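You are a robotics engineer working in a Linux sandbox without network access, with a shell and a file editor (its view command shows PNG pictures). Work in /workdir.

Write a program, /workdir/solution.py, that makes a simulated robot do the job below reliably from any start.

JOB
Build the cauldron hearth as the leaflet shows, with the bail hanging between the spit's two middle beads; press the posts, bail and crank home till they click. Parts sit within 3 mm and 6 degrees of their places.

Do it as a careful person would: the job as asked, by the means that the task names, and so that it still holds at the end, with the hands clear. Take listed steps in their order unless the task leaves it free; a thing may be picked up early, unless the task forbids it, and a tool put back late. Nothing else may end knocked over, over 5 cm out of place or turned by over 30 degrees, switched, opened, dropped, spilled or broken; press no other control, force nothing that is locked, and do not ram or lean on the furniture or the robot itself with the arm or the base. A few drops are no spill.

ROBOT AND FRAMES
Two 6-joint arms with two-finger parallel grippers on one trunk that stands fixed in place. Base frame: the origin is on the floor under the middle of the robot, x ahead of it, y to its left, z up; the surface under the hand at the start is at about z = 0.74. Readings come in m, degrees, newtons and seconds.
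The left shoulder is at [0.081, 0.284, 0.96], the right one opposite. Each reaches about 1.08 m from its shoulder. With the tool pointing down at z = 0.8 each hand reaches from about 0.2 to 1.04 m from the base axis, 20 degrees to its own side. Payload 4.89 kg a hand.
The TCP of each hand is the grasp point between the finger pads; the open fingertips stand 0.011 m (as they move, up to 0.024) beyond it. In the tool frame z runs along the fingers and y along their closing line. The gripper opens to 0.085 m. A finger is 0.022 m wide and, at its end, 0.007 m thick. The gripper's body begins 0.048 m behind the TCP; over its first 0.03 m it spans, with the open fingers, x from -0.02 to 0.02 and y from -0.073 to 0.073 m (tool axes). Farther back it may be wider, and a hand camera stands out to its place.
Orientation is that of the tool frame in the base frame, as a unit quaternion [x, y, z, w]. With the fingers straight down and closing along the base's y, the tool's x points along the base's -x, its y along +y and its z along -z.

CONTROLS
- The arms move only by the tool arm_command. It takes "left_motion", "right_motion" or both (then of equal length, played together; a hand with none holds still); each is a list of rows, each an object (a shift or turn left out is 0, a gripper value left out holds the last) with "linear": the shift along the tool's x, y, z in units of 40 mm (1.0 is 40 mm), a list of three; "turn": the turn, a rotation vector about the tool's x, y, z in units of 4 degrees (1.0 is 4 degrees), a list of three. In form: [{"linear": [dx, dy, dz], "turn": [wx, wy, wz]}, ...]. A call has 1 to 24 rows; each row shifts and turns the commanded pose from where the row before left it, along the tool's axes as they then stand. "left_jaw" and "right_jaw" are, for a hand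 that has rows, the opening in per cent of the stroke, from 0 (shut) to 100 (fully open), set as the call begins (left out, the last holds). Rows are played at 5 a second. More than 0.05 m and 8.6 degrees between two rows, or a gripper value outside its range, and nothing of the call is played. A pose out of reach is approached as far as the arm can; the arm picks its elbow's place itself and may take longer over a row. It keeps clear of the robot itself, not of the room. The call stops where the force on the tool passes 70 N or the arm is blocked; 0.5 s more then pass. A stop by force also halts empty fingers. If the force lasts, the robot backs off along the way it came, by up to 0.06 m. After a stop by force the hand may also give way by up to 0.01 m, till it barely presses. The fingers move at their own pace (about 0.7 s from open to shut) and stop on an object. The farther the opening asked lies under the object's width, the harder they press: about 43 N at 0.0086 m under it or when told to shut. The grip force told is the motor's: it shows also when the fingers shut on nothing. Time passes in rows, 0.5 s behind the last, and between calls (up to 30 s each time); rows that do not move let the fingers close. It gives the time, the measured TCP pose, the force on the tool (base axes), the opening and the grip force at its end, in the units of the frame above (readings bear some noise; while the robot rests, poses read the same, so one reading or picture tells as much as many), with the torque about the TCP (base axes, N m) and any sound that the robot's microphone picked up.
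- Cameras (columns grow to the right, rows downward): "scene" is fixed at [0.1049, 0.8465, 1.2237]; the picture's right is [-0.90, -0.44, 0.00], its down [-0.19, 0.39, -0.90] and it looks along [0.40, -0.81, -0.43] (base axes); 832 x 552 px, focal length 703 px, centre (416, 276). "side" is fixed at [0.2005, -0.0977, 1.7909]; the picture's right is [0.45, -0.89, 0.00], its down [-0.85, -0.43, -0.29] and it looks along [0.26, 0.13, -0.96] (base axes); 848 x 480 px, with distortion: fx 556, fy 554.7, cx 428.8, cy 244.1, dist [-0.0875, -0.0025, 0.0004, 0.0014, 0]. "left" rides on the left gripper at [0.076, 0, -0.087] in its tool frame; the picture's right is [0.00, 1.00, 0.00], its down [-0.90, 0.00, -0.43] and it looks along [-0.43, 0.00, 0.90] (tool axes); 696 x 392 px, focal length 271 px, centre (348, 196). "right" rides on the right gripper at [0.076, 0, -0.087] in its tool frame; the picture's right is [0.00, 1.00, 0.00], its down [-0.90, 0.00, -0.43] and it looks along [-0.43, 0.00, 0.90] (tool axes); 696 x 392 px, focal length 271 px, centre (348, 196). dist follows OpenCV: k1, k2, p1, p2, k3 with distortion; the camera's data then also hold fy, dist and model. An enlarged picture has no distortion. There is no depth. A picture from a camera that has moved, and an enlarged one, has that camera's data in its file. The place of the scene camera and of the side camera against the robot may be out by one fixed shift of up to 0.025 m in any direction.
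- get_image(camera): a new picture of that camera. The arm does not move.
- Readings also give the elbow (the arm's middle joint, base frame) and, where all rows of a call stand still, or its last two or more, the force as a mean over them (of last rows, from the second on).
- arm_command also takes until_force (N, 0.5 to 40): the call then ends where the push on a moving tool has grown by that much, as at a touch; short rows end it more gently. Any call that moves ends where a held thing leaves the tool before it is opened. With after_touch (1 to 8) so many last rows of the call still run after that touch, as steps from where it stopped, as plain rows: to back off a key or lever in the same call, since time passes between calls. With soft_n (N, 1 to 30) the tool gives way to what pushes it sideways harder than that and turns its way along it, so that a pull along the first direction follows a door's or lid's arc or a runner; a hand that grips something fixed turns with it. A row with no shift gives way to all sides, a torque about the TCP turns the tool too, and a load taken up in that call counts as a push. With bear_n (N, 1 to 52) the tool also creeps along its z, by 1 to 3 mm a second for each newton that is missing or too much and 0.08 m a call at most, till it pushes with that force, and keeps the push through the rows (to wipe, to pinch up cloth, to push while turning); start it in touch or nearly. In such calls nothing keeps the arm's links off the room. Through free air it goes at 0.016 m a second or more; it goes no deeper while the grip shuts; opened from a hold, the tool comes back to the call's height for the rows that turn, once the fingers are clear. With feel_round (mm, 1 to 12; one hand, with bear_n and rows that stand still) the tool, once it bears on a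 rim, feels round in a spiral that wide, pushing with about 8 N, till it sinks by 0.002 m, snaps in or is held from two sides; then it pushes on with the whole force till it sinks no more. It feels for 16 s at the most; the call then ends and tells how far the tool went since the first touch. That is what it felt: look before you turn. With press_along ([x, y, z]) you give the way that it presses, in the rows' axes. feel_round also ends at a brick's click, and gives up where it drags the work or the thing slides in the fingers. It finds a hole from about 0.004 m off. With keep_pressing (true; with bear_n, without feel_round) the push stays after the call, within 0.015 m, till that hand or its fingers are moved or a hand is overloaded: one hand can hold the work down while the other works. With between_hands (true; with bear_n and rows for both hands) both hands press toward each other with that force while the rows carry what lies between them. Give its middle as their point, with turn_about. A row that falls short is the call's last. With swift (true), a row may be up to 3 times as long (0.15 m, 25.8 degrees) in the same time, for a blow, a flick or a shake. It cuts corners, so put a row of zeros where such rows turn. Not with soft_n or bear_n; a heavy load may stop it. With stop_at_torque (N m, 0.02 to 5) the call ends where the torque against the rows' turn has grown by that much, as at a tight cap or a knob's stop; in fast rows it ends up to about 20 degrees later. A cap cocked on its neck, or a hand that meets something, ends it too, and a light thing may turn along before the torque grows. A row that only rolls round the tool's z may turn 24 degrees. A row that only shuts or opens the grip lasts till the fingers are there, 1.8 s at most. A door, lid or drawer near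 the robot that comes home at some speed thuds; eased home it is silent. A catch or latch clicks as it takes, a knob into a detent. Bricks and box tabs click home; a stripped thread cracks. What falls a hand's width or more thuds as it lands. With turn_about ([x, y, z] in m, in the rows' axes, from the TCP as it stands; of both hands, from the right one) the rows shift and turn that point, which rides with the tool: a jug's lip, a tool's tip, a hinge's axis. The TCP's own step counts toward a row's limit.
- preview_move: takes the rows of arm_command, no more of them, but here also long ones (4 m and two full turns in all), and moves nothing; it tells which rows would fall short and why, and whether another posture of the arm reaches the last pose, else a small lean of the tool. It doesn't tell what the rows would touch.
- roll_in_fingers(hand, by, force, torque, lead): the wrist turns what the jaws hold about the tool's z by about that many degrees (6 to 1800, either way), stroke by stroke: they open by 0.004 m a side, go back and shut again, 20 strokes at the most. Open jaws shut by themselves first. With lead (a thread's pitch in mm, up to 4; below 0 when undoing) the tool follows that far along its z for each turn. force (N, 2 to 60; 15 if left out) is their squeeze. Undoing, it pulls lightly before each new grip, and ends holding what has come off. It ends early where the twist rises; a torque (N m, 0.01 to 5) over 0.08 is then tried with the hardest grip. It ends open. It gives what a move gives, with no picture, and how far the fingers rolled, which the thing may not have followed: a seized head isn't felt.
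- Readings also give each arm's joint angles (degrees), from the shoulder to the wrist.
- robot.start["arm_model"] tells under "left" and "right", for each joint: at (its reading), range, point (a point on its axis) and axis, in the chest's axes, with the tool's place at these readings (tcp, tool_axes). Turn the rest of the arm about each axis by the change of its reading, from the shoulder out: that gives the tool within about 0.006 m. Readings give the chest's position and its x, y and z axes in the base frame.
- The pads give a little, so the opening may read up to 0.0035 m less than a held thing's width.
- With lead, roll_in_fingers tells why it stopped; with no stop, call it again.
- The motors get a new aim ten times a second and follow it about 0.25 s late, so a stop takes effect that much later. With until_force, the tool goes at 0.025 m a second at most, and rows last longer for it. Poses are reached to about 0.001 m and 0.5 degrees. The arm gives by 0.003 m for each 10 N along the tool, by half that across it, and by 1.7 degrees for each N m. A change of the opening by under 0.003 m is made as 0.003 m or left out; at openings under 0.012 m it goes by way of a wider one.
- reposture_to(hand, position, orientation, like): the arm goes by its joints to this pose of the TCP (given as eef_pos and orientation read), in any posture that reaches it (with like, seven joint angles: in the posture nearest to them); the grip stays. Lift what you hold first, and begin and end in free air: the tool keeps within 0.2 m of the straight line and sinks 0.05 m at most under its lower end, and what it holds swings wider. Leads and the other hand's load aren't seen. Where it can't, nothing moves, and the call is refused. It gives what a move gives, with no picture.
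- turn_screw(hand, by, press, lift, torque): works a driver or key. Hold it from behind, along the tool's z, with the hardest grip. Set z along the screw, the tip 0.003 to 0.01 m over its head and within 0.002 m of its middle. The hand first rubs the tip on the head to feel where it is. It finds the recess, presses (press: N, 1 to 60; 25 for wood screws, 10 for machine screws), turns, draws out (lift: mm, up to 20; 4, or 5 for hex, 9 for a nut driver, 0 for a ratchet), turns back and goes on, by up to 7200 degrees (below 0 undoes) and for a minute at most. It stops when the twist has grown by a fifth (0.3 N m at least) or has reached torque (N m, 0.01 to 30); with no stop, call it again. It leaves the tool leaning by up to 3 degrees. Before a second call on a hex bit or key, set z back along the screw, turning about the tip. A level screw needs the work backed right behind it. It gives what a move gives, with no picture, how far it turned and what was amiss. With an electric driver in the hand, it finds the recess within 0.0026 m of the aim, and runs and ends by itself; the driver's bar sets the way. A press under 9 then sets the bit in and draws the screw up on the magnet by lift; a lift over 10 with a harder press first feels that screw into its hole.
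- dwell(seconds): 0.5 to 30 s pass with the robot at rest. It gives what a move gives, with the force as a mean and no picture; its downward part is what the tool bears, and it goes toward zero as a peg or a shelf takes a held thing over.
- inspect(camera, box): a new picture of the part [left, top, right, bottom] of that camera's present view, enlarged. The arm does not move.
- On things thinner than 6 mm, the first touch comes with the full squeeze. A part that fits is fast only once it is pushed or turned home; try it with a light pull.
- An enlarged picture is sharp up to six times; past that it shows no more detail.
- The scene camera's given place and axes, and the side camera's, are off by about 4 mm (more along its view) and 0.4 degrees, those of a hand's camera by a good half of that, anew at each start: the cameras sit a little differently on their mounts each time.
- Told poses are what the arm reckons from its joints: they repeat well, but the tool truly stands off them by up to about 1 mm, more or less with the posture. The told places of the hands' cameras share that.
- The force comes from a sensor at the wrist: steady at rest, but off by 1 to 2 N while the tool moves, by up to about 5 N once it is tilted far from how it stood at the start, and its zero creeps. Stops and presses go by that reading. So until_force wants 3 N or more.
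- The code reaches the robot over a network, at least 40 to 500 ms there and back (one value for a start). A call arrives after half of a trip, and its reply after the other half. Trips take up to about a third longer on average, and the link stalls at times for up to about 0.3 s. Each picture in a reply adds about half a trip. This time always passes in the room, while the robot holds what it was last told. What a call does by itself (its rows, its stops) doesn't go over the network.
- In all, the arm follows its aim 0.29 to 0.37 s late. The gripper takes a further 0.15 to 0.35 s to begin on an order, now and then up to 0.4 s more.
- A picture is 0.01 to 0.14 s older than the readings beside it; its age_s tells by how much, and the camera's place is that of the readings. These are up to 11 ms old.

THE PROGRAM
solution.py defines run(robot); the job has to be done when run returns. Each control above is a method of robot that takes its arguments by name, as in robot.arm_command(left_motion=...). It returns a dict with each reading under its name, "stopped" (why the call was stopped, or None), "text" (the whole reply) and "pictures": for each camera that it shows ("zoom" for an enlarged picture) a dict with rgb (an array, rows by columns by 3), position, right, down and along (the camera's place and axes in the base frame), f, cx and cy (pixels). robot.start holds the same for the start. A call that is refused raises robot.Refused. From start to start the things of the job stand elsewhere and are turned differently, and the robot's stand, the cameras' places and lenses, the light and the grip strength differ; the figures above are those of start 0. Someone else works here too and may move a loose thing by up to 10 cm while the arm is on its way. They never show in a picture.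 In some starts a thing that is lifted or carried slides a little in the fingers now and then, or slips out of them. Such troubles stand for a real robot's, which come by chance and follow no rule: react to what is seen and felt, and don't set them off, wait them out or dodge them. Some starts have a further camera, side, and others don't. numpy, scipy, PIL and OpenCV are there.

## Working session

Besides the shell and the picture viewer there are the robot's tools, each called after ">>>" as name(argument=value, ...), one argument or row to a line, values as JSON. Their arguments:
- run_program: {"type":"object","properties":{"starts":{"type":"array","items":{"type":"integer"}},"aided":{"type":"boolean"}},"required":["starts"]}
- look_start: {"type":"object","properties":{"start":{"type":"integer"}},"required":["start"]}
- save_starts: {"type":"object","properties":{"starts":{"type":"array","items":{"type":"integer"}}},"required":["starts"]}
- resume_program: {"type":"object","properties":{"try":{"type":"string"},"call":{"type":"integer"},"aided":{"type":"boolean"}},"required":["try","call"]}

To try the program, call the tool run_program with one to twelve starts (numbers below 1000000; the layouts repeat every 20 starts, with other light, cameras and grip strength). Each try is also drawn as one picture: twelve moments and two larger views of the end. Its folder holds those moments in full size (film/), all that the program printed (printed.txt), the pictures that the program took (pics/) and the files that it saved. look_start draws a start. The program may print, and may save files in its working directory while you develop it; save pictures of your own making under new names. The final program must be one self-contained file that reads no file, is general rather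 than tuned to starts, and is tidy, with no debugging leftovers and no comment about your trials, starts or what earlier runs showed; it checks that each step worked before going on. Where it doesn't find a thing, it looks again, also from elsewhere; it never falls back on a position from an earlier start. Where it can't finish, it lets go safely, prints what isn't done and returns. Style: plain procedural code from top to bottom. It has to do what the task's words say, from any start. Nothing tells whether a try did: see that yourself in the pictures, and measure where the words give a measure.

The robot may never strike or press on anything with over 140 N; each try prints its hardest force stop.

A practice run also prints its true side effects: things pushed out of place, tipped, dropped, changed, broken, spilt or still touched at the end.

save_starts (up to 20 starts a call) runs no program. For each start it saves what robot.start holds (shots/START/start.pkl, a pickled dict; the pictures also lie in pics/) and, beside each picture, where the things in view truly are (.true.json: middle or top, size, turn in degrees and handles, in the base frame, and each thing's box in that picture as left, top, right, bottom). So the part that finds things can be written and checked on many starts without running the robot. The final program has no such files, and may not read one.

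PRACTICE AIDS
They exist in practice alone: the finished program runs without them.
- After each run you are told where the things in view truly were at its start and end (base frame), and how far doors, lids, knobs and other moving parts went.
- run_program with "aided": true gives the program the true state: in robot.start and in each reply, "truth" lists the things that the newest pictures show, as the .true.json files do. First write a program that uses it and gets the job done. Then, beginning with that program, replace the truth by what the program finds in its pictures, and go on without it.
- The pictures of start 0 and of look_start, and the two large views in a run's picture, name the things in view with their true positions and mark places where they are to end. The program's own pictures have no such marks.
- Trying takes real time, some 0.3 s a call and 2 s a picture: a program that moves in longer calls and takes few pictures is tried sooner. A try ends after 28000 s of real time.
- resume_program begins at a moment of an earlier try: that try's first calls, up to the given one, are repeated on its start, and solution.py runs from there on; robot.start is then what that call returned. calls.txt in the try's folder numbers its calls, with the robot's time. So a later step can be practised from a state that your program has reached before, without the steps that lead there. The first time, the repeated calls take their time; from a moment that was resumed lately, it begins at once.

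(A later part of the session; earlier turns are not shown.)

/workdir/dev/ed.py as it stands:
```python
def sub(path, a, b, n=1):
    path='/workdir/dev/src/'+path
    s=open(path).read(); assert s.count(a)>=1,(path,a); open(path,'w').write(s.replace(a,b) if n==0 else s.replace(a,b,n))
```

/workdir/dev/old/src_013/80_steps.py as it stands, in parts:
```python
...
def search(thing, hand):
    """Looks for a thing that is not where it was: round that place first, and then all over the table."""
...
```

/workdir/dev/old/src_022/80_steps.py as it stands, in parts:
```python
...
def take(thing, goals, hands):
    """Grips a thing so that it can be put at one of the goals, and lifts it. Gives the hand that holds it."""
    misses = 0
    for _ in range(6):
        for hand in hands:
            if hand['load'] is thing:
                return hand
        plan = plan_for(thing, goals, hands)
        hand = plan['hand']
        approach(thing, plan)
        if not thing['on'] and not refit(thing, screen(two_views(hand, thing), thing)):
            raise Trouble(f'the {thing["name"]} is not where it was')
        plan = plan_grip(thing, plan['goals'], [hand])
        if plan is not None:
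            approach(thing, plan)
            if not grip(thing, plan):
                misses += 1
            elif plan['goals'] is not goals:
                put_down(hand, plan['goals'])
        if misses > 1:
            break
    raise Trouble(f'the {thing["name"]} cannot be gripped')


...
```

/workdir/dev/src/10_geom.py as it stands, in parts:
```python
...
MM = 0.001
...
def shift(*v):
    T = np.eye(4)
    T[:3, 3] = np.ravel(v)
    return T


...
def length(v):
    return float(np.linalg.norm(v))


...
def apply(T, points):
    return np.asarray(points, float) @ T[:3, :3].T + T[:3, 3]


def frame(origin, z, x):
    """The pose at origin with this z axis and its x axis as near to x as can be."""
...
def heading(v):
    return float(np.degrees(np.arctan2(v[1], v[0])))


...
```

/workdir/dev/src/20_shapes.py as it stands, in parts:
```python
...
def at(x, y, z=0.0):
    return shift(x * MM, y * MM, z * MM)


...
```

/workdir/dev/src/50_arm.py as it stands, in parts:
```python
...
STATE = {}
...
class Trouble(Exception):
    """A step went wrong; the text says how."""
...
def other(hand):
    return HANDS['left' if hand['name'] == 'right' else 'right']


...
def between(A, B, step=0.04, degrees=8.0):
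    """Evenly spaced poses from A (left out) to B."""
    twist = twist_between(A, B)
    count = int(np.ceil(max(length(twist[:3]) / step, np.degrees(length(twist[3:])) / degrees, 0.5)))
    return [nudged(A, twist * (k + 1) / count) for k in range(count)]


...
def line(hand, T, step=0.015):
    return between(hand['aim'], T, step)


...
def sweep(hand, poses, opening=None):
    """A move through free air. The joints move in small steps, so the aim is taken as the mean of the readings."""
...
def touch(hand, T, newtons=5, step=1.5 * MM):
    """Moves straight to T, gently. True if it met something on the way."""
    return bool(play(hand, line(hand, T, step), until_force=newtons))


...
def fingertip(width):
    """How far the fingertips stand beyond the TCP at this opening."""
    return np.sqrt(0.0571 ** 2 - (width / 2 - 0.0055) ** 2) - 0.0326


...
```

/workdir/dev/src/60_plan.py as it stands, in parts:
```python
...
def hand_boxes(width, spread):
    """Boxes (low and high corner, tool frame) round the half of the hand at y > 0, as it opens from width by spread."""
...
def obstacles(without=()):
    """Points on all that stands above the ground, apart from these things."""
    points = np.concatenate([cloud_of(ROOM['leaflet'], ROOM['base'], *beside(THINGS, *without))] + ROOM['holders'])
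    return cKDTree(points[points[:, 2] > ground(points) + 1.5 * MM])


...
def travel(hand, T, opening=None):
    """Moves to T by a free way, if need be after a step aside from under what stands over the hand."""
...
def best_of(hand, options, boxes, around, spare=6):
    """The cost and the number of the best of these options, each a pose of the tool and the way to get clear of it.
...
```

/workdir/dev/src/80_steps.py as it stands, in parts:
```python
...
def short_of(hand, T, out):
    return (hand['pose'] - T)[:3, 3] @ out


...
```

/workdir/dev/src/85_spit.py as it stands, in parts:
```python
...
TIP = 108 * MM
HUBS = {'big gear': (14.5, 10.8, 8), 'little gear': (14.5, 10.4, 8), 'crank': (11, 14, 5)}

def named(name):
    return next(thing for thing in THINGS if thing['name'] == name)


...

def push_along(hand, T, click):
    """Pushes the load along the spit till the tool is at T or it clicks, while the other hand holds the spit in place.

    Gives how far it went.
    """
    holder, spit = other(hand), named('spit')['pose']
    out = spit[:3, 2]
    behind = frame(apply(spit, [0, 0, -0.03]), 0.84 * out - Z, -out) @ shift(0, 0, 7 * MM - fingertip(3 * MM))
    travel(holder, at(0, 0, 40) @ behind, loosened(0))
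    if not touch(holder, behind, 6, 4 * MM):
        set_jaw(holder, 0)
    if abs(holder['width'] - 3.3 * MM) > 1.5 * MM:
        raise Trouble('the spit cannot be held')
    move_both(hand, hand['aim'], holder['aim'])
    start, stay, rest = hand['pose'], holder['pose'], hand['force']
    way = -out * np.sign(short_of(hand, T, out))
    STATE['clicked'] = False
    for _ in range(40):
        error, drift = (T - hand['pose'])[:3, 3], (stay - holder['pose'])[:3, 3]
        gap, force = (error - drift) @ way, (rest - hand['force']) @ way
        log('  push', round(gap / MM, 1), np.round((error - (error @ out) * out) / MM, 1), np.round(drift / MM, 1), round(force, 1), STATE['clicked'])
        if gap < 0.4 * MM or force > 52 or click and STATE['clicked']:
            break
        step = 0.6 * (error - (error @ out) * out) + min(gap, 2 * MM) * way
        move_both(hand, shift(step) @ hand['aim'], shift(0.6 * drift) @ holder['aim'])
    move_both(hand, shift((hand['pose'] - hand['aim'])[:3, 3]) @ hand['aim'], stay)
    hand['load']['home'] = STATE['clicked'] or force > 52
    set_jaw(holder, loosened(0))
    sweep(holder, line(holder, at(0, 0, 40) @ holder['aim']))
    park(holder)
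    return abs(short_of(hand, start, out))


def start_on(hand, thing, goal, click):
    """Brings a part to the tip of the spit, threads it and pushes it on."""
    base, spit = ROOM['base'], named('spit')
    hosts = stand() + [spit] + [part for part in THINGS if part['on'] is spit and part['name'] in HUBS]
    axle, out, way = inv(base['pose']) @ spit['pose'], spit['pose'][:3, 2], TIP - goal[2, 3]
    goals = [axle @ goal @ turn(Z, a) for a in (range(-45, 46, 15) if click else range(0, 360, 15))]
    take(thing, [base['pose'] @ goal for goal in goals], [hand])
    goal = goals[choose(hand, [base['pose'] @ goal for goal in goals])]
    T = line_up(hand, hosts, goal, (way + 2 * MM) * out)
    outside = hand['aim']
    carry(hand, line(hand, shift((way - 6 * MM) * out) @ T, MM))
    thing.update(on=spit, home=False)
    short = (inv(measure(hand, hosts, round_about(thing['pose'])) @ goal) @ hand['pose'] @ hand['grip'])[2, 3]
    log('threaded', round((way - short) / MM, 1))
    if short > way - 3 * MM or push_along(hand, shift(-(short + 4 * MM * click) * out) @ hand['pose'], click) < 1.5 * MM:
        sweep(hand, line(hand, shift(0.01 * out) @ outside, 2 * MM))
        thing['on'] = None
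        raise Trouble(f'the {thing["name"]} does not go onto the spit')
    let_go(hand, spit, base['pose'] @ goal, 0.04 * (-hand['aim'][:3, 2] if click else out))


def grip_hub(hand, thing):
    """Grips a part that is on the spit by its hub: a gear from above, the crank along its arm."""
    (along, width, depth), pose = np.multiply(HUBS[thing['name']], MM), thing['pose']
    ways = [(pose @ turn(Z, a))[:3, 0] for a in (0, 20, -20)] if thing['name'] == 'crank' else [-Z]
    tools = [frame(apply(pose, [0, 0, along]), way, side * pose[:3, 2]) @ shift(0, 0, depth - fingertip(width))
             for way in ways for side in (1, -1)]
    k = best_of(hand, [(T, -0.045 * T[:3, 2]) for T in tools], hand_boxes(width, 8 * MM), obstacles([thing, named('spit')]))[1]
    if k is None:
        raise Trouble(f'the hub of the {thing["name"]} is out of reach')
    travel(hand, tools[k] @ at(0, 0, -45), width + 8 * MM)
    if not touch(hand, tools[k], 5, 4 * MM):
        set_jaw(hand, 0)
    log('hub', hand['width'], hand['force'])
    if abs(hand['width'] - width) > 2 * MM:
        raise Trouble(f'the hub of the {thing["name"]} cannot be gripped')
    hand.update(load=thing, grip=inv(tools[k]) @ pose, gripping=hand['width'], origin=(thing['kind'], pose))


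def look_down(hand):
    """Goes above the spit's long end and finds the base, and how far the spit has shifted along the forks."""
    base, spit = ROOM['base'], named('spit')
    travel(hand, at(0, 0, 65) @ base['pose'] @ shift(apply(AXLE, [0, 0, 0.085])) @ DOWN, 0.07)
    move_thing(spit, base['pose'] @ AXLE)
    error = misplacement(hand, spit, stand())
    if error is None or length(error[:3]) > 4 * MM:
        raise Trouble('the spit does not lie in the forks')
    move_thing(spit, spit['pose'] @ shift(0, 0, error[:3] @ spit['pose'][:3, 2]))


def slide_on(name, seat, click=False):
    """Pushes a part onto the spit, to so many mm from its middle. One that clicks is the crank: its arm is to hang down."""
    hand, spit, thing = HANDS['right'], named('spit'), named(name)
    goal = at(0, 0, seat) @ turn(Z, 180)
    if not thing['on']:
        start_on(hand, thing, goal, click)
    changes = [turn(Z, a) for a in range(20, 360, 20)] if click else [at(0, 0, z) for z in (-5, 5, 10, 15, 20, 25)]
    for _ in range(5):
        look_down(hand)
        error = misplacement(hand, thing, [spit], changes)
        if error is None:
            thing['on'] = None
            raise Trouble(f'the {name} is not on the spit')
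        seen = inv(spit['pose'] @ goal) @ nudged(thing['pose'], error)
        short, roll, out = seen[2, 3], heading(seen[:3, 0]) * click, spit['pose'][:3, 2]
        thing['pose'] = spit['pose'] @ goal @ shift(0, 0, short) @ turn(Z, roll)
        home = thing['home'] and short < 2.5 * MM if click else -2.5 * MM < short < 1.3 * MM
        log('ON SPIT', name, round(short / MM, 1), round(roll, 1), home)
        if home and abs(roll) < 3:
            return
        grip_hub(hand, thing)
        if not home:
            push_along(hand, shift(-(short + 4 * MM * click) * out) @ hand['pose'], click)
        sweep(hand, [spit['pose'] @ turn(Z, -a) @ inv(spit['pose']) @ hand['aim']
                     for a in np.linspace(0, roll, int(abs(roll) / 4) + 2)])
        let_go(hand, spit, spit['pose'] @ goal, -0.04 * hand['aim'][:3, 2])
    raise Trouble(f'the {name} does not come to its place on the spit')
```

```bash
cd /workdir/runs; sed -n '/STEP crank/,/1945s/p' 030_start18/log.txt | grep -av "refit \(spit\|plug\)" | awk '/push/{n++; if(n%4!=1) next} {print}' | cut -c1-210 | head -64; ls 030_start18/*crank*.jpg | head -12 | tr '\n' ' '
```

```text
[1405s c745] STEP crank
[1420s c751] refit crank 0.78 0.68 moved [ 0.088 -0.237  0.009] tilt 89.7 1 
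[1422s c752] grip crank right cost 2.86 tilt 0 [ 0.699 -0.345  0.771] in part [ 0.174 -0.985 -0.   ] 0.030600000000000002
[1430s c756] floor [-0.2  0.  -2.2  0.2  0.3 -0.1] [-0.1  0.9  0.9]
[1432s c758] closed 0.0308 30.4 [-0.16  0.74  0.54] [-0.218  0.141 -0.997]
[1436s c760]    STOP stopped in row 4 (right hand): the held thing left the tool; the commanded pose is now the measured one
[1436s c760] TROUBLE the right hand was stopped: stopped in row 4 (right hand): the held thing left the tool; the commanded pose is now the measured one ['attempt', 'slide_on', 'start_on', 'line_up', 'travel', 
[1487s c792] refit crank 0.85 0.75 moved [ 9.39   5.629 -0.027] tilt 89.9 50 
[1503s c798] refit crank 0.84 0.72 moved [ 0.233 -0.516  0.006] tilt 89.7 1 
[1510s c802] grip crank right cost 2.76 tilt 0 [ 0.708 -0.347  0.771] in part [ 0.174 -0.985 -0.   ] 0.030600000000000002
[1517s c806] floor [ 0.5  0.1 -1.8 -0.1 -0.1  0.2] [0.  1.  0.9]
[1520s c808] closed 0.0308 30.9 [-0.15  0.75  0.69] [ 0.344  0.463 -0.447]
[1535s c815] measure_ crank [0.79 0.7 ] [0.64 0.58] part [-1.7 -1.1 -0.7  1.6 -3.2  2. ] host [-1.8 -1.9 -0.8  0.2  0.1 -0. ] 0 7
[1540s c818] measure_ crank [0.8  0.82] [0.62 0.58] part [ 0.8  0.   0.4 -0.5  0.4 -0.3] host [ 0.8 -0.1 -0.6  0.1 -0.  -0. ] 0 7
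[1550s c824] measure_ crank [0.88 0.63] [0.47 0.61] part [ 0.2  0.7 -0.2 -1.4  1.9 -0.8] host [ 0.5  0.3 -0.4  0.   0.   0.1] 2 8
[1550s c824] threaded 7.0
[1570s c832]   push 7.0 [ 0.1  0.  -0.1] [0. 0. 0.] 0.0 False
[1576s c836]   push 5.1 [ 0.1  0.  -0.2] [-0.1 -1.8 -0.3] 11.3 False
[1582s c840]   push 0.2 [-0.1 -0.   0.9] [-0.3 -1.  -0.3] 17.7 False
[1606s c853] sits_ spit [0.9  0.92] [0.73 0.7 ] part [0.5 1.  0.8 0.1 3.9 0.4] host [ 0.7  0.8  0.6  0.2 -0.1  0.1] 0 1
[1606s c853] SITS spit [-0.1  0.7  0.2 -0.2  3.9  0.3]
[1606s c855] sits_ crank [0.67 0.86] [0.95 0.91] part [ 0.6 -2.4 -0.8 -2.8  6.5 -0.1] host [-0.2 -0.4  0.7  0.3  0.   0.4] 0 18
[1606s c855] SITS crank [ 0.3 -2.  -0.9 -3.2  6.4 -0.5]
[1606s c855] ON SPIT crank 2.0 38.4 False
[1623s c858] hub 0.0137 [-1.3  -0.88  1.3 ]
[1643s c868]   push 5.7 [-0.1 -0.  -0.2] [ 0.  -1.4 -0.1] 11.2 False
[1649s c872]   push 0.3 [0.  0.  0.1] [ 0.  -1.3 -0.2] 19.3 False
[1674s c885] sits_ spit [0.9 0.9] [0.7 0.7] part [-0.2  1.3  0.6  0.   5.4  0.1] host [ 0.   1.1  0.5  0.2 -0.1  0.1] 0 1
[1674s c885] SITS spit [-0.1  0.8  0.1 -0.2  5.5  0. ]
[1674s c887] sits_ crank [0.8  0.69] [0.96 0.91] part [-0.1 -1.9 -0.2 -0.1  7.1 -0.6] host [-0.4 -0.5  0.9  0.4  0.1  0.1] 0 18
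[1674s c887] SITS crank [ 0.2 -1.4 -0.5 -0.5  7.  -0.7]
[1674s c887] ON SPIT crank 1.4 -7.0 False
[1696s c893] hub 0.014 [0.27 1.52 0.63]
[1717s c904]   push 4.9 [-0.4 -0.   0.3] [ 0.1 -1.2 -0.1] 11.9 False
[1723s c908]   push -0.8 [-0.2 -0.   0.4] [-0.2 -1.1  0.3] 18.5 False
[1747s c921] sits_ spit [0.91 0.9 ] [0.72 0.71] part [-0.7  1.9  0.6  0.1  3.9  0.5] host [-0.5  1.6  0.4  0.2 -0.   0.3] 0 1
[1747s c921] SITS spit [-0.1  0.8  0.1 -0.1  3.9  0.2]
[1747s c923] sits_ crank [0.71 0.64] [0.93 0.92] part [ 0.3 -1.9 -0.9  0.2 -1.   1.2] host [-0.  -0.3  0.3  0.4  0.   0.2] 0 18
[1747s c923] SITS crank [ 0.1 -1.6 -0.5 -0.2 -1.   1.1]
[1747s c923] ON SPIT crank 1.6 1.0 False
[1764s c926] hub 0.014 [-0.4   0.32  1.02]
[1786s c937]   push 5.1 [ 0.   0.  -0.1] [ 0.2 -2.   0. ] 12.7 False
[1817s c955] sits_ spit [0.9  0.91] [0.73 0.72] part [-0.2  2.2  0.8  0.1  3.8  0.4] host [ 0.1  2.   0.7  0.2 -0.   0.2] 0 1
[1817s c955] SITS spit [-0.1  0.8  0.1 -0.2  3.8  0.2]
[1817s c957] sits_ crank [0.75 0.62] [0.95 0.9 ] part [ 0.2 -1.7 -0.3  0.5 -4.4  0.3] host [-0.3 -0.4  0.7  0.3  0.   0.3] 0 18
[1817s c957] SITS crank [-0.  -1.4 -0.4  0.2 -4.4  0. ]
[1817s c957] ON SPIT crank 1.4 4.4 False
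[1835s c960] hub 0.014 [-0.46  0.37  1.26]
[1850s c967]   push 5.4 [-0. -0.  0.] [0. 0. 0.] 0.0 False
[1856s c971]   push 5.1 [-0.2 -0.   0.3] [-0.2 -2.  -0.3] 15.8 False
[1886s c988] sits_ spit [0.89 0.92] [0.71 0.7 ] part [-0.4  2.   0.7 -0.1  5.   0.3] host [ 0.1  1.7  0.5  0.2 -0.1  0.2] 0 1
[1886s c988] SITS spit [-0.4  0.8  0.2 -0.3  5.   0.1]
[1886s c990] sits_ crank [0.78 0.56] [0.94 0.92] part [-0.1 -1.9 -0.6  0.4 -3.6  0.5] host [-0.3 -0.3  0.4  0.3  0.   0.1] 0 18
[1886s c990] SITS crank [ 0.1 -1.6 -0.4  0.1 -3.6  0.4]
[1886s c990] ON SPIT crank 1.6 3.6 False
[1905s c994] hub 0.014 [-0.59  0.55  1.11]
[1918s c999]   push 5.6 [ 0. -0.  0.] [0. 0. 0.] 0.0 False
[1924s c1003]   push 5.1 [-0.2 -0.   0.1] [ 0.  -1.8 -0.2] 14.5 False
[1945s c1014] TROUBLE the crank does not come to its place on the spit ['attempt', 'slide_on']
030_start18/082_refit_crank.jpg 030_start18/083_refit_crank.jpg 030_start18/084_measure_crank.jpg 030_start18/085_measure_crank.jpg 030_start18/086_measure_crank.jpg 030_start18/088_sits_crank.jpg 030_start18/090_sits_crank.jpg 030_start18/092_sits_crank.jpg 030_start18/094_sits_crank.jpg 030_start18/096_sits_crank.jpg 030_start18/098_sits_crank.jpg 030_start18/100_sits_crank.jpg 
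```

```bash
cd /workdir/runs; grep -a "push\|STEP\|hub\|ON SPIT" 030_start18/log.txt | sed -n '/STEP big gear/,$p' | awk '/push/{gsub(/[\[\]]/," "); printf "%s/%s/%s ", $4, $9, $11; next} {printf "\n%s: ", substr($0,1,50)}' | head -24 | cut -c1-260; echo; for r in 030_start26 030_start36 025_start10 025_start11 025_start14 025_start15; do grep -a "push\|STEP\|closed" $r/log.txt | sed -n '/STEP crank/,$p' | awk '/push/{gsub(/[\[\]]/," "); printf "%s/%s/%s ", $4, $9, $11; next} /closed/{printf "%s ", $5}'; echo; done
```

```text
[1122s c602] STEP big gear: 26.2/0./0.0 26.0/-1.2/2.5 26.0/-1.6/7.6 26.2/-1.9/10.7 23.9/-1.4/12.7 21.4/-1./12.9 19.3/-0.7/12.7 16.6/0.1/12.6 11.1/1.7/6.9 11.2/1./9.8 10.9/-0.8/12.2 9.3/-1./12.9 7.1/-0.8/12.8 4.4/0./13.0 -0.6/1.5/9.3 
[1292s c691] ON SPIT big gear -0.1 0.0 True: 
[1292s c691] STEP little gear: 14.8/0./0.0 13.0/-0.1/1.1 13.0/-0.4/4.5 12.9/-0.5/8.2 13.0/-1.5/12.6 11.7/-1.4/13.6 8.9/-1.3/13.5 7.0/-1./13.6 4.6/-0.9/13.5 -1.4/1.4/9.4 
[1405s c745] ON SPIT little gear -0.2 -0.0 True: 
[1405s c745] STEP crank: 7.0/0./0.0 6.3/-0.3/1.3 5.9/-1.2/4.2 5.3/-1.5/8.1 5.1/-1.8/11.3 4.7/-1.7/14.9 2.4/-1.5/16.9 0.8/-1.4/17.1 0.2/-1./17.7 
[1606s c855] ON SPIT crank 2.0 38.4 False: 
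[1623s c858] hub 0.0137 [-1.3  -0.88  1.3 ]: 6.0/0./0.0 5.7/-0.3/2.4 5.9/-0.9/7.4 5.7/-1.4/11.2 5.5/-1.5/16.1 4.8/-1.5/18.5 2.7/-1.5/19.2 0.3/-1.3/19.3 
[1674s c887] ON SPIT crank 1.4 -7.0 False: 
[1696s c893] hub 0.014 [0.27 1.52 0.63]: 5.4/0./0.0 5.2/-0.6/4.4 5.0/-0.8/8.2 4.9/-1.2/11.9 4.7/-1.9/15.5 4.0/-2./18.5 1.0/-1.8/18.6 -0.8/-1.1/18.5 
[1747s c923] ON SPIT crank 1.6 1.0 False: 
[1764s c926] hub 0.014 [-0.4   0.32  1.02]: 5.6/0./0.0 5.3/-0.3/3.9 5.1/-0.8/8.4 5.1/-2./12.7 4.7/-2.2/17.2 3.2/-2.1/17.8 0.3/-1.2/17.6 
[1817s c957] ON SPIT crank 1.4 4.4 False: 
[1835s c960] hub 0.014 [-0.46  0.37  1.26]: 5.4/0./0.0 5.3/-0.4/3.9 5.2/-0.6/9.0 5.1/-1./12.0 5.1/-2./15.8 4.0/-2.1/18.6 1.9/-1.8/18.2 -0.8/-1.1/18.4 
[1886s c990] ON SPIT crank 1.6 3.6 False: 
[1905s c994] hub 0.014 [-0.59  0.55  1.11]: 5.6/0./0.0 5.5/-0.3/2.4 5.5/-0.7/8.5 5.3/-1.8/10.9 5.1/-1.8/14.5 4.2/-1.9/18.4 2.6/-1.7/18.5 0.2/-1.7/18.2 
[2010s c1057] ON SPIT crank 1.4 5.0 False: 
[2026s c1060] hub 0.014 [-0.56  0.49  1.42]: 5.4/0./0.0 5.2/-0.5/5.5 5.0/-1.2/9.7 4.8/-1.4/13.6 4.4/-1.7/17.0 2.8/-1.7/18.6 1.3/-1.6/18.6 -0.9/-1.1/18.8 
[2077s c1090] ON SPIT crank 1.6 -2.0 False: 
[2096s c1095] hub 0.014 [0.16 1.28 1.04]: 5.6/0./0.0 5.5/-0.4/4.8 5.1/-0.9/8.6 4.9/-2.1/12.1 4.7/-2.3/16.5 3.7/-2.1/18.1 0.5/-1./17.5 -1.1/-0.5/16.7 
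[2147s c1125] ON SPIT crank 1.5 -3.1 False: 
[2167s c1130] hub 0.014 [0.09 1.31 0.92]: 5.5/0./0.0 5.1/-0.4/5.4 5.0/-0.8/8.5 4.9/-1.7/12.7 4.7/-1.8/16.6 3.4/-1.8/17.8 0.7/-0.9/18.3 0.3/-0.9/18.7 
[2219s c1161] ON SPIT crank 1.6 1.6 False: 
[2241s c1167] hub 0.014 [-0.17  0.67  1.1 ]: 5.5/0./0.0 5.2/-0.3/3.4 4.8/-0.4/7.6 4.5/-1.5/10.6 4.4/-1.6/15.2 4.1/-2./18.0 1.6/-1.7/18.4 -0.7/-1.6/18.1 

31.2 7.5/0./0.0 5.6/0./0.1 5.5/-0.4/2.6 4.4/-0.8/5.5 3.3/-1.1/8.4 
32.7 8.2/0./0.0 6.7/0./0.1 5.3/-0.2/1.3 4.9/-0.8/4.7 3.9/-0.9/8.7 
[-0.45 8.3/0./0.0 5.9/0./0.6 4.7/-0.1/1.1 4.3/-0.5/5.5 4.4/-1.2/9.1 3.2/-1.5/10.0 
[-1.37 8.2/0./0.0 5.6/0./-0.0 4.7/-0.3/1.0 4.6/-1.4/4.5 4.3/-1.5/9.6 4.1/-1.8/13.1 3.8/-1.8/16.1 2.3/-2.1/18.9 
[ 7.4/0./0.0 6.2/0./0.6 4.6/-0.3/2.3 4.2/-1./7.2 4.0/-1.3/11.5 3.0/-1.2/15.7 0.9/-1.2/14.4 0.3/-0.8/15.2 6.0/0./0.0 5.3/-0.3/3.0 5.2/-0.7/6.1 5.3/-1.3/11.6 4.9/-1.7/16.6 3.8/-1.7/18.5 0.8/-1.3/19.3 0.7/-1.3/19.9 -0.3/-1./20.7 
[-1.19 8.4/0./0.0 6.2/0./0.0 5.3/-0.2/1.7 5.1/-1.1/5.7 5.0/-1.4/10.9 2.7/-1.2/13.2 1.7/-1.3/14.1 
```

```bash
cd /workdir/runs/030_start18; python3 -c "
import cv2,numpy as np,glob
ims=[cv2.imread(f) for f in ('086_measure_crank.jpg','090_sits_crank.jpg',sorted(glob.glob('*sits_crank.jpg'))[-1])]
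cv2.imwrite('/tmp/a.png',np.vstack([cv2.resize(i,(1100,335)) for i in ims]))"
```

```text
(no output)
```

View /tmp/a.png

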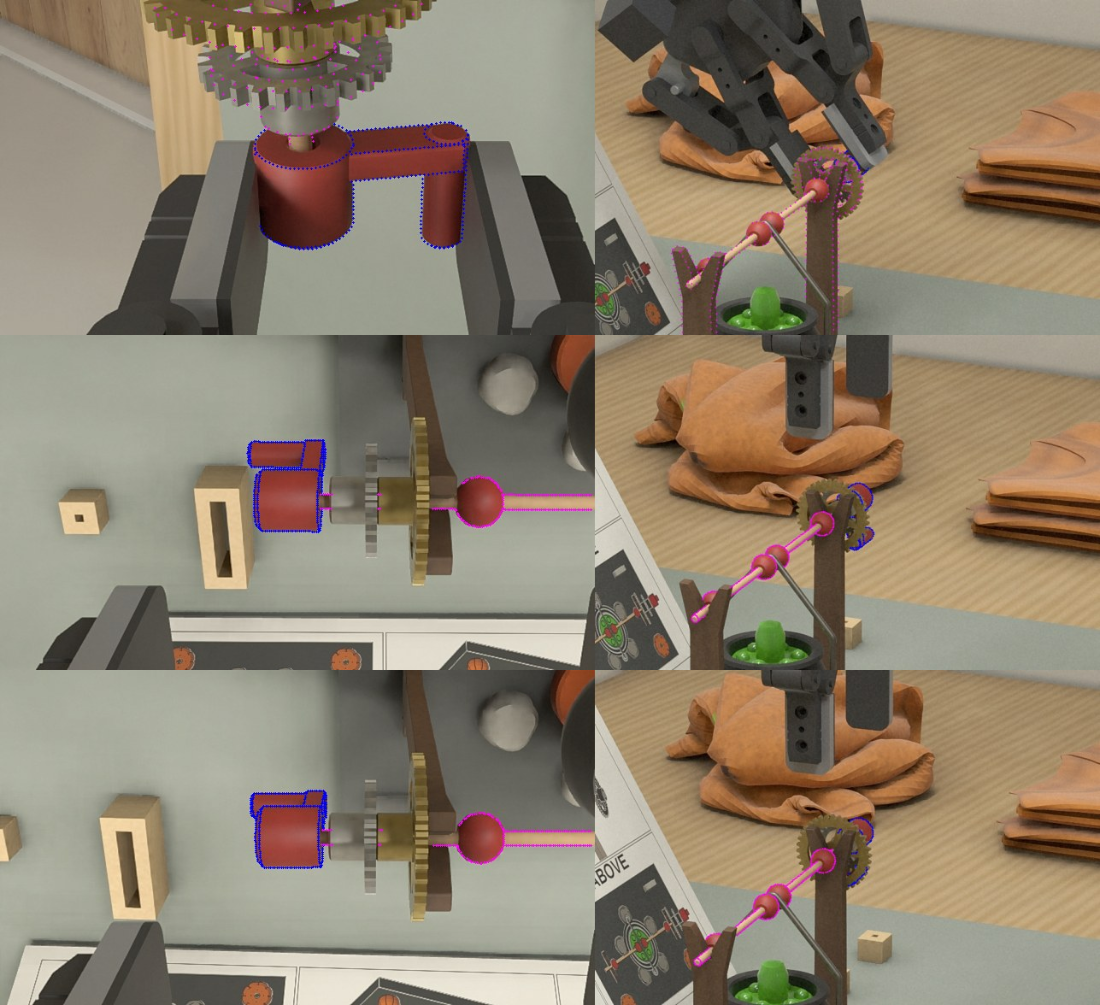

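```bash
cd /workdir/dev; python3 - <<'E'
from ed import sub
sub('85_spit.py','''def push_along(hand, T, click):
    """Pushes the load along the spit till the tool is at T or it clicks, while the other hand holds the spit in place.

    Gives how far it went.
    """
    holder, spit = other(hand), named('spit')['pose']
    out = spit[:3, 2]
    behind = frame(apply(spit, [0, 0, -0.03]),''','''def push_along(hand, thing, distance, click):
    """Pushes a part so far along the spit or till it clicks, while the other hand holds the spit just behind a bead.

    Gives how far the hand went.
    """
    holder, spit = other(hand), named('spit')['pose']
    out = spit[:3, 2]
    T = shift(-distance * out) @ hand['pose']
    behind = frame(apply(spit, [0, 0, -0.027]),''')
sub('85_spit.py',"if abs(holder['width'] - 3.3 * MM) > 1.5 * MM:","if not 1.8 * MM < holder['width'] < 8 * MM:")
sub('85_spit.py',"    way = -out * np.sign(short_of(hand, T, out))\n","    way = -out * np.sign(distance)\n")
sub('85_spit.py',"hand['load']['home'] = STATE","thing['home'] = STATE")
sub('85_spit.py',"push_along(hand, shift(-(short + 4 * MM * click) * out) @ hand['pose'], click) < 1.5 * MM","push_along(hand, thing, short + 4 * MM * click, click) < 1.5 * MM")
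sub('85_spit.py','''def look_down(hand):''','''def push_from_behind(hand, thing, short, click):
    """Sets the fingers astride the spit behind a part's hub, and pushes it on with their sides."""
    pose, width = thing['pose'], 6 * MM
    place = apply(pose, [0, 0, HUBS[thing['name']][3] * MM + 14 * MM]) + (fingertip(width) - 5 * MM) * Z
    tools = [frame(place, -Z, side * pose[:3, 2]) for side in (1, -1)]
    k = best_of(hand, [(T, 0.045 * Z) for T in tools], hand_boxes(width, 0), obstacles([thing, named('spit')]))[1]
    if k is None:
        raise Trouble(f'the hub of the {thing["name"]} is out of reach')
    travel(hand, at(0, 0, 45) @ tools[k], width)
    if touch(hand, tools[k], 4, 3 * MM):
        raise Trouble(f'the fingers do not come behind the {thing["name"]}')
    push_along(hand, thing, short + 3 * MM + 7 * MM * click, click)
    sweep(hand, line(hand, tools[k]) + between(tools[k], at(0, 0, 45) @ tools[k]))


def look_down(hand):''')
sub('85_spit.py',"""HUBS = {'big gear': (14.5, 10.8, 8), 'little gear': (14.5, 10.4, 8), 'crank': (11, 14, 5)}""",
"""# In mm: where along a hub it is gripped, its width, how far the fingers reach past its axis, and its length.
HUBS = {'big gear': (14.5, 10.8, 8, 10), 'little gear': (14.5, 10.4, 8, 10), 'crank': (11, 14, 5, 14)}""")
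sub('85_spit.py',"(along, width, depth), pose =","(along, width, depth, _), pose =")
sub('85_spit.py',"short, roll, out = seen[2, 3], heading(seen[:3, 0]) * click, spit['pose'][:3, 2]","short, roll = seen[2, 3], heading(seen[:3, 0]) * click")
sub('85_spit.py',"""        grip_hub(hand, thing)
        if not home:
            push_along(hand, shift(-(short + 4 * MM * click) * out) @ hand['pose'], click)
""","""        if not home and (short > 0 or click) and abs(roll) < 60:
            push_from_behind(hand, thing, short, click)
            continue
        grip_hub(hand, thing)
        if not home and not click:
            push_along(hand, thing, short, click)
""")
sub('85_spit.py',"""    for _ in range(5):
        look_down""","""    for _ in range(6):
        look_down""")
E
cd ../runs; sed -n '/\[32[0-9]s/,/\[420s/p' 030_start25/log.txt | grep -av "refit [a-rt-z]\|refit sp" | cut -c1-170 | head -24;  grep -a -B9 "534s c285. sits" 030_start25/log.txt | cut -c1-170; grep -a -A30 "597s c303. TROUBLE" 030_start18/log.txt | grep -a "broom\|let go" | cut -c1-170 | head -8; ls 030_start25/*sits_stone.jpg 030_start18/*measure_broom.jpg | tr '\n' ' '
```

```text
[321s c173] closed 0.0218 33.9 [-0.1  -0.2   0.53] [-0.002  0.387  0.503]
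[332s c180] measure_ stone [0.2  0.74] [0.89 0.93] part [-0.  -0.   3.8  0.  -0.  -0. ] host [-0.5  0.3 -0.5  0.  -0.1 -0. ] 1 5
[335s c183] measure_ stone [0.45 0.48] [0.85 0.93] part [-0.  -0.   1.9  0.  -0.   0. ] host [ 0.  -0.1 -0.6  0.  -0.1 -0. ] 0 5
[339s c184] in [ 0.8  0.   2.6 -0.2  0.   0.3] [ 0.  -0.4  1.5]
[341s c185] bear 10 [ 0.9 -0.2  2.3 -0.2  0.   0.3] [-0.39 -0.17  8.92] 
[344s c186] bear 15 [ 0.8 -0.2  2.4 -0.1 -0.   0.3] [-0.26  1.47 14.56] 
[346s c187] bear 20 [ 0.9 -0.2  2.3 -0.1 -0.   0.3] [-1.03  2.62 19.18] 
[350s c191] sits_ stone [0.26 0.31] [0.84 0.91] part [-1.8  1.4  2.3  3.   2.4 -0.8] host [-0.1 -0.  -0.5  0.  -0.1  0. ] 0 2
[350s c191] SITS stone None
[350s c193] sits_ stone [0.2  0.43] [0.83 0.91] part [  4.5   7.    3.7 -10.8   3.4   2.3] host [ 0.   0.  -0.5  0.  -0.1  0. ] 1 2
[350s c193] SITS stone None
[350s c195] sits_ stone [0.25 0.41] [0.84 0.91] part [ 3.9  7.4  2.1 -3.3  6.6  0.2] host [ 0.  -0.  -0.6  0.  -0.1  0. ] 1 2
[350s c195] SITS stone None
[350s c197] sits_ stone [0.19 0.42] [0.84 0.91] part [  4.7   6.7   3.5 -12.2   1.8   2. ] host [-0.  -0.  -0.5  0.  -0.1 -0. ] 1 2
[350s c197] SITS stone None
[350s c197] TROUBLE the stone does not sit in its place ['attempt', 'fit_in']
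[403s c230] refit stone 0.82 0.58 moved [ 0.003  0.282 -0.006] tilt 0.0 1 
[403s c230] refit stone 0.35 0.08 moved [ 4.645  7.595 -0.006] tilt 0.0 2 
[403s c230] found stone [ 0.518 -0.129  0.77 ] 62
[442s c235] refit stone 0.76 0.15 moved [ 0.074 -0.052 -0.834] tilt 54.2 2 LEANS
[448s c238] grip stone right cost 4.62 tilt 30 [ 0.516 -0.117  0.794] in part [ 0.407  0.    -0.914] 0.0216
[454s c242] closed 0.0198 33.9 [ 0.83 -0.02 -0.04] [-0.334 -0.164  0.165]
[457s c243] put down stone [0.519 0.158 0.752] tilt 0 tool 24
[464s c245]   let go at [ 0.7 -0.  -0.2  0.3 -0.   0. ] 3.3
[509s c268] measure_ stone [0.52 0.73] [0.65 0.9 ] part [-0.  -0.   2.6  0.  -0.  -0. ] host [-0.1 -0.1  3.7  0.   0.  -0. ] 0 5
[514s c270] in [ 1.3 -0.5  0.8  0.3 -0.4  0. ] [ 0.3 -0.7  1.3]
[518s c274] sits_ stone [0.73 0.71] [0.61 0.93] part [ 4.1  2.2  8.8 -2.   6.6 -1.5] host [-2.8 -3.  -0.   0.1 -0.   0. ] 1 2
[518s c274] SITS stone [ 6.9  5.2  8.9 -2.1  6.7 -1.5]
[532s c278] pressed 30 [ 0.3 -0.5 -8.7  0.1  0.   0. ] [-6.08  6.41 27.12]
[534s c281] sits_ stone [0.2  0.36] [0.75 0.91] part [ 4.5 -4.4  4.  14.4  3.9  0.3] host [ 0.1  0.1  0.1  0.  -0.  -0. ] 1 2
[534s c281] SITS stone None
[534s c283] sits_ stone [0.17 0.34] [0.72 0.92] part [ 6.2 -3.3  4.2 12.6  4.   0.6] host [-0.1  0.1  0.   0.  -0.   0. ] 1 2
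[534s c283] SITS stone None
[534s c285] sits_ stone [0.2  0.37] [0.73 0.92] part [ 4.5 -4.6  3.9 14.8  3.7  1.3] host [-0.  0.  0.  0. -0.  0.] 1 2
[597s c303] TROUBLE the broom is not to be made out in the fingers ['attempt', 'fit_in', 'insert', 'line_up', 'measure']
[602s c305] put down broom [0.579 0.196 0.75 ] tilt 0 tool 0
[612s c310]   let go at [-0.1  0.3 20.5 -0.5  1.   0.1] 54.1
[661s c341] refit broom 0.86 0.59 moved [ 1.286 -6.732  0.   ] tilt 0.2 1 
[690s c348] refit broom 0.71 0.62 moved [-0.281 -0.142  0.016] tilt 0.2 2 
[693s c349] grip broom left cost 0.07 tilt 0 [0.58  0.189 0.82 ] in part [ 0.  0. -1.] 0.0048
[711s c360] measure_ broom [0.5  0.64] [0.78 0.95] part [-0.2  0.4  1.5 -2.4 -1.1 -0.4] host [ 0.1 -1.1 -0.7  0.2 -0.1  0.1] 2 5
[715s c363] measure_ broom [0.49 0.65] [0.83 0.93] part [ 0.1  0.3  0.4 -1.  -0.9 -0.8] host [-0.1 -0.  -0.5  0.2 -0.1  0. ] 2 5
030_start18/031_measure_broom.jpg 030_start18/033_measure_broom.jpg 030_start18/034_measure_broom.jpg 030_start18/035_measure_broom.jpg 030_start25/008_sits_stone.jpg 030_start25/012_sits_stone.jpg 030_start25/016_sits_stone.jpg 030_start25/020_sits_stone.jpg 030_start25/021_sits_stone.jpg 030_start25/022_sits_stone.jpg 030_start25/023_sits_stone.jpg 030_start25/028_sits_stone.jpg 030_start25/029_sits_stone.jpg 030_start25/030_sits_stone.jpg 030_start25/031_sits_stone.jpg 030_start25/035_sits_stone.jpg 030_start25/039_sits_stone.jpg 
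```

```bash
cd /workdir/runs/; grep -a -A12 "464s c245" 030_start25/log.txt | grep -av "refit [a-rt-z]\|refit sp" | cut -c1-150 | tail -9;  grep -a -B3 "321s c173" 030_start25/log.txt | cut -c1-150 | head -3; python3 -c "
import cv2,numpy as np,glob
fs=[glob.glob('030_start25/%03d_*.jpg'%n)[0] for n in (17,18,20,25,27,28)]+['030_start18/031_measure_broom.jpg','030_start18/033_measure_broom.jpg']
print(fs)
ims=[cv2.resize(cv2.imread(f),(760,232)) for f in fs]
cv2.imwrite('/tmp/a.png',np.vstack([np.hstack(ims[i:i+2]) for i in range(0,8,2)]))"
```

```text
[506s c265] measure_ stone [0.56 0.69] [0.49 0.92] part [-0.  -0.   2.7  0.  -0.  -0. ] host [2.8 3.  4.4 0.1 0.  0. ] 0 5
[509s c268] measure_ stone [0.52 0.73] [0.65 0.9 ] part [-0.  -0.   2.6  0.  -0.  -0. ] host [-0.1 -0.1  3.7  0.   0.  -0. ] 0 5
[514s c270] in [ 1.3 -0.5  0.8  0.3 -0.4  0. ] [ 0.3 -0.7  1.3]
[518s c274] sits_ stone [0.73 0.71] [0.61 0.93] part [ 4.1  2.2  8.8 -2.   6.6 -1.5] host [-2.8 -3.  -0.   0.1 -0.   0. ] 1 2
[518s c274] SITS stone [ 6.9  5.2  8.9 -2.1  6.7 -1.5]
[532s c278] pressed 30 [ 0.3 -0.5 -8.7  0.1  0.   0. ] [-6.08  6.41 27.12]
[534s c281] sits_ stone [0.2  0.36] [0.75 0.91] part [ 4.5 -4.4  4.  14.4  3.9  0.3] host [ 0.1  0.1  0.1  0.  -0.  -0. ] 1 2
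[534s c281] SITS stone None
[534s c283] sits_ stone [0.17 0.34] [0.72 0.92] part [ 6.2 -3.3  4.2 12.6  4.   0.6] host [-0.1  0.1  0.   0.  -0.   0. ] 1 2
[302s c161] STEP stone
[312s c168] refit stone 0.72 0.57 moved [0.587 0.213 2.903] tilt 0.3 1 
[315s c169] grip stone left cost 0.57 tilt 0 [0.435 0.264 0.773] in part [ 0.  0. -1.] 0.0216
['030_start25/017_refit_stone.jpg', '030_start25/018_measure_stone.jpg', '030_start25/020_sits_stone.jpg', '030_start25/025_refit_stone.jpg', '030_start25/027_measure_stone.jpg', '030_start25/028_sits_stone.jpg', '030_start18/031_measure_broom.jpg', '030_start18/033_measure_broom.jpg']
```

View /tmp/a.png

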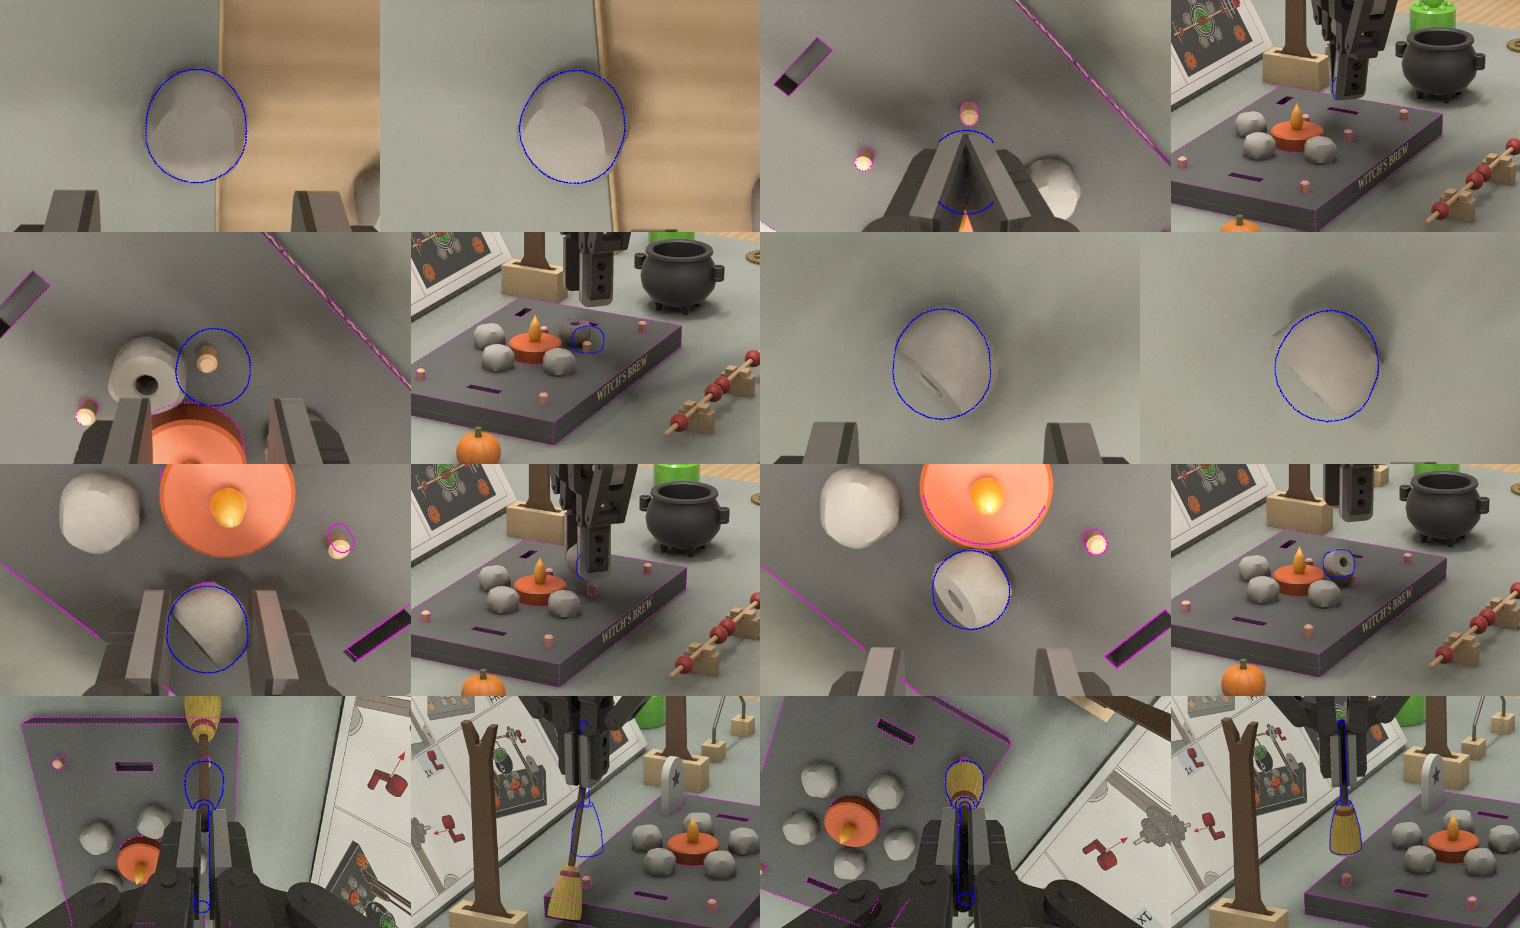

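```bash
cd /workdir/runs/; python3 -c "
import cv2,numpy as np,glob
ims=[cv2.imread(glob.glob('030_start25/%03d_*.jpg'%n)[0])[:,:696] for n in (26,28)]
cv2.imwrite('/tmp/a.png',np.hstack(ims))"; grep -a "measure_\|sits_" 030_start*/log.txt | python3 -c "
import sys,re
n=0
for l in sys.stdin:
    m=re.search(r'(measure_|sits_) (\D+) \[(.*?)\] \[(.*?)\] part \[(.*?)\] host \[(.*?)\]',l)
    if not m: continue
    n+=1; s=list(map(float,m[4].split())); h=list(map(float,m[6].split()))
    if abs(h[2])>2.2 or min(s or [0])<0.5: print(l.split('/')[0][4:],m[1],m[2],m[3],'|',m[4],'|',h)
print(n)" | tail -22
```

```text
start18 measure_ crank 0.88 0.63 | 0.47 0.61 | [0.5, 0.3, -0.4, 0.0, 0.0, 0.1]
start22 measure_ stone 0.79 0.56 | 0.65 0.94 | [2.1, 3.2, -3.7, 0.0, -0.0, 0.0]
start25 measure_ stone 0.56 0.69 | 0.49 0.92 | [2.8, 3.0, 4.4, 0.1, 0.0, 0.0]
start25 measure_ stone 0.52 0.73 | 0.65 0.9  | [-0.1, -0.1, 3.7, 0.0, 0.0, -0.0]
start26 measure_ crank 0.73 0.6  | 0.44 0.66 | [0.2, 0.3, -0.2, 0.1, 0.0, -0.0]
start26 measure_ crank 0.74 0.74 | 0.49 0.64 | [-0.1, 0.7, -0.6, 0.1, 0.1, -0.0]
start36 measure_ crank 0.89 0.78 | 0.49 0.64 | [0.6, 0.3, -0.4, 0.1, 0.0, -0.1]
653
```

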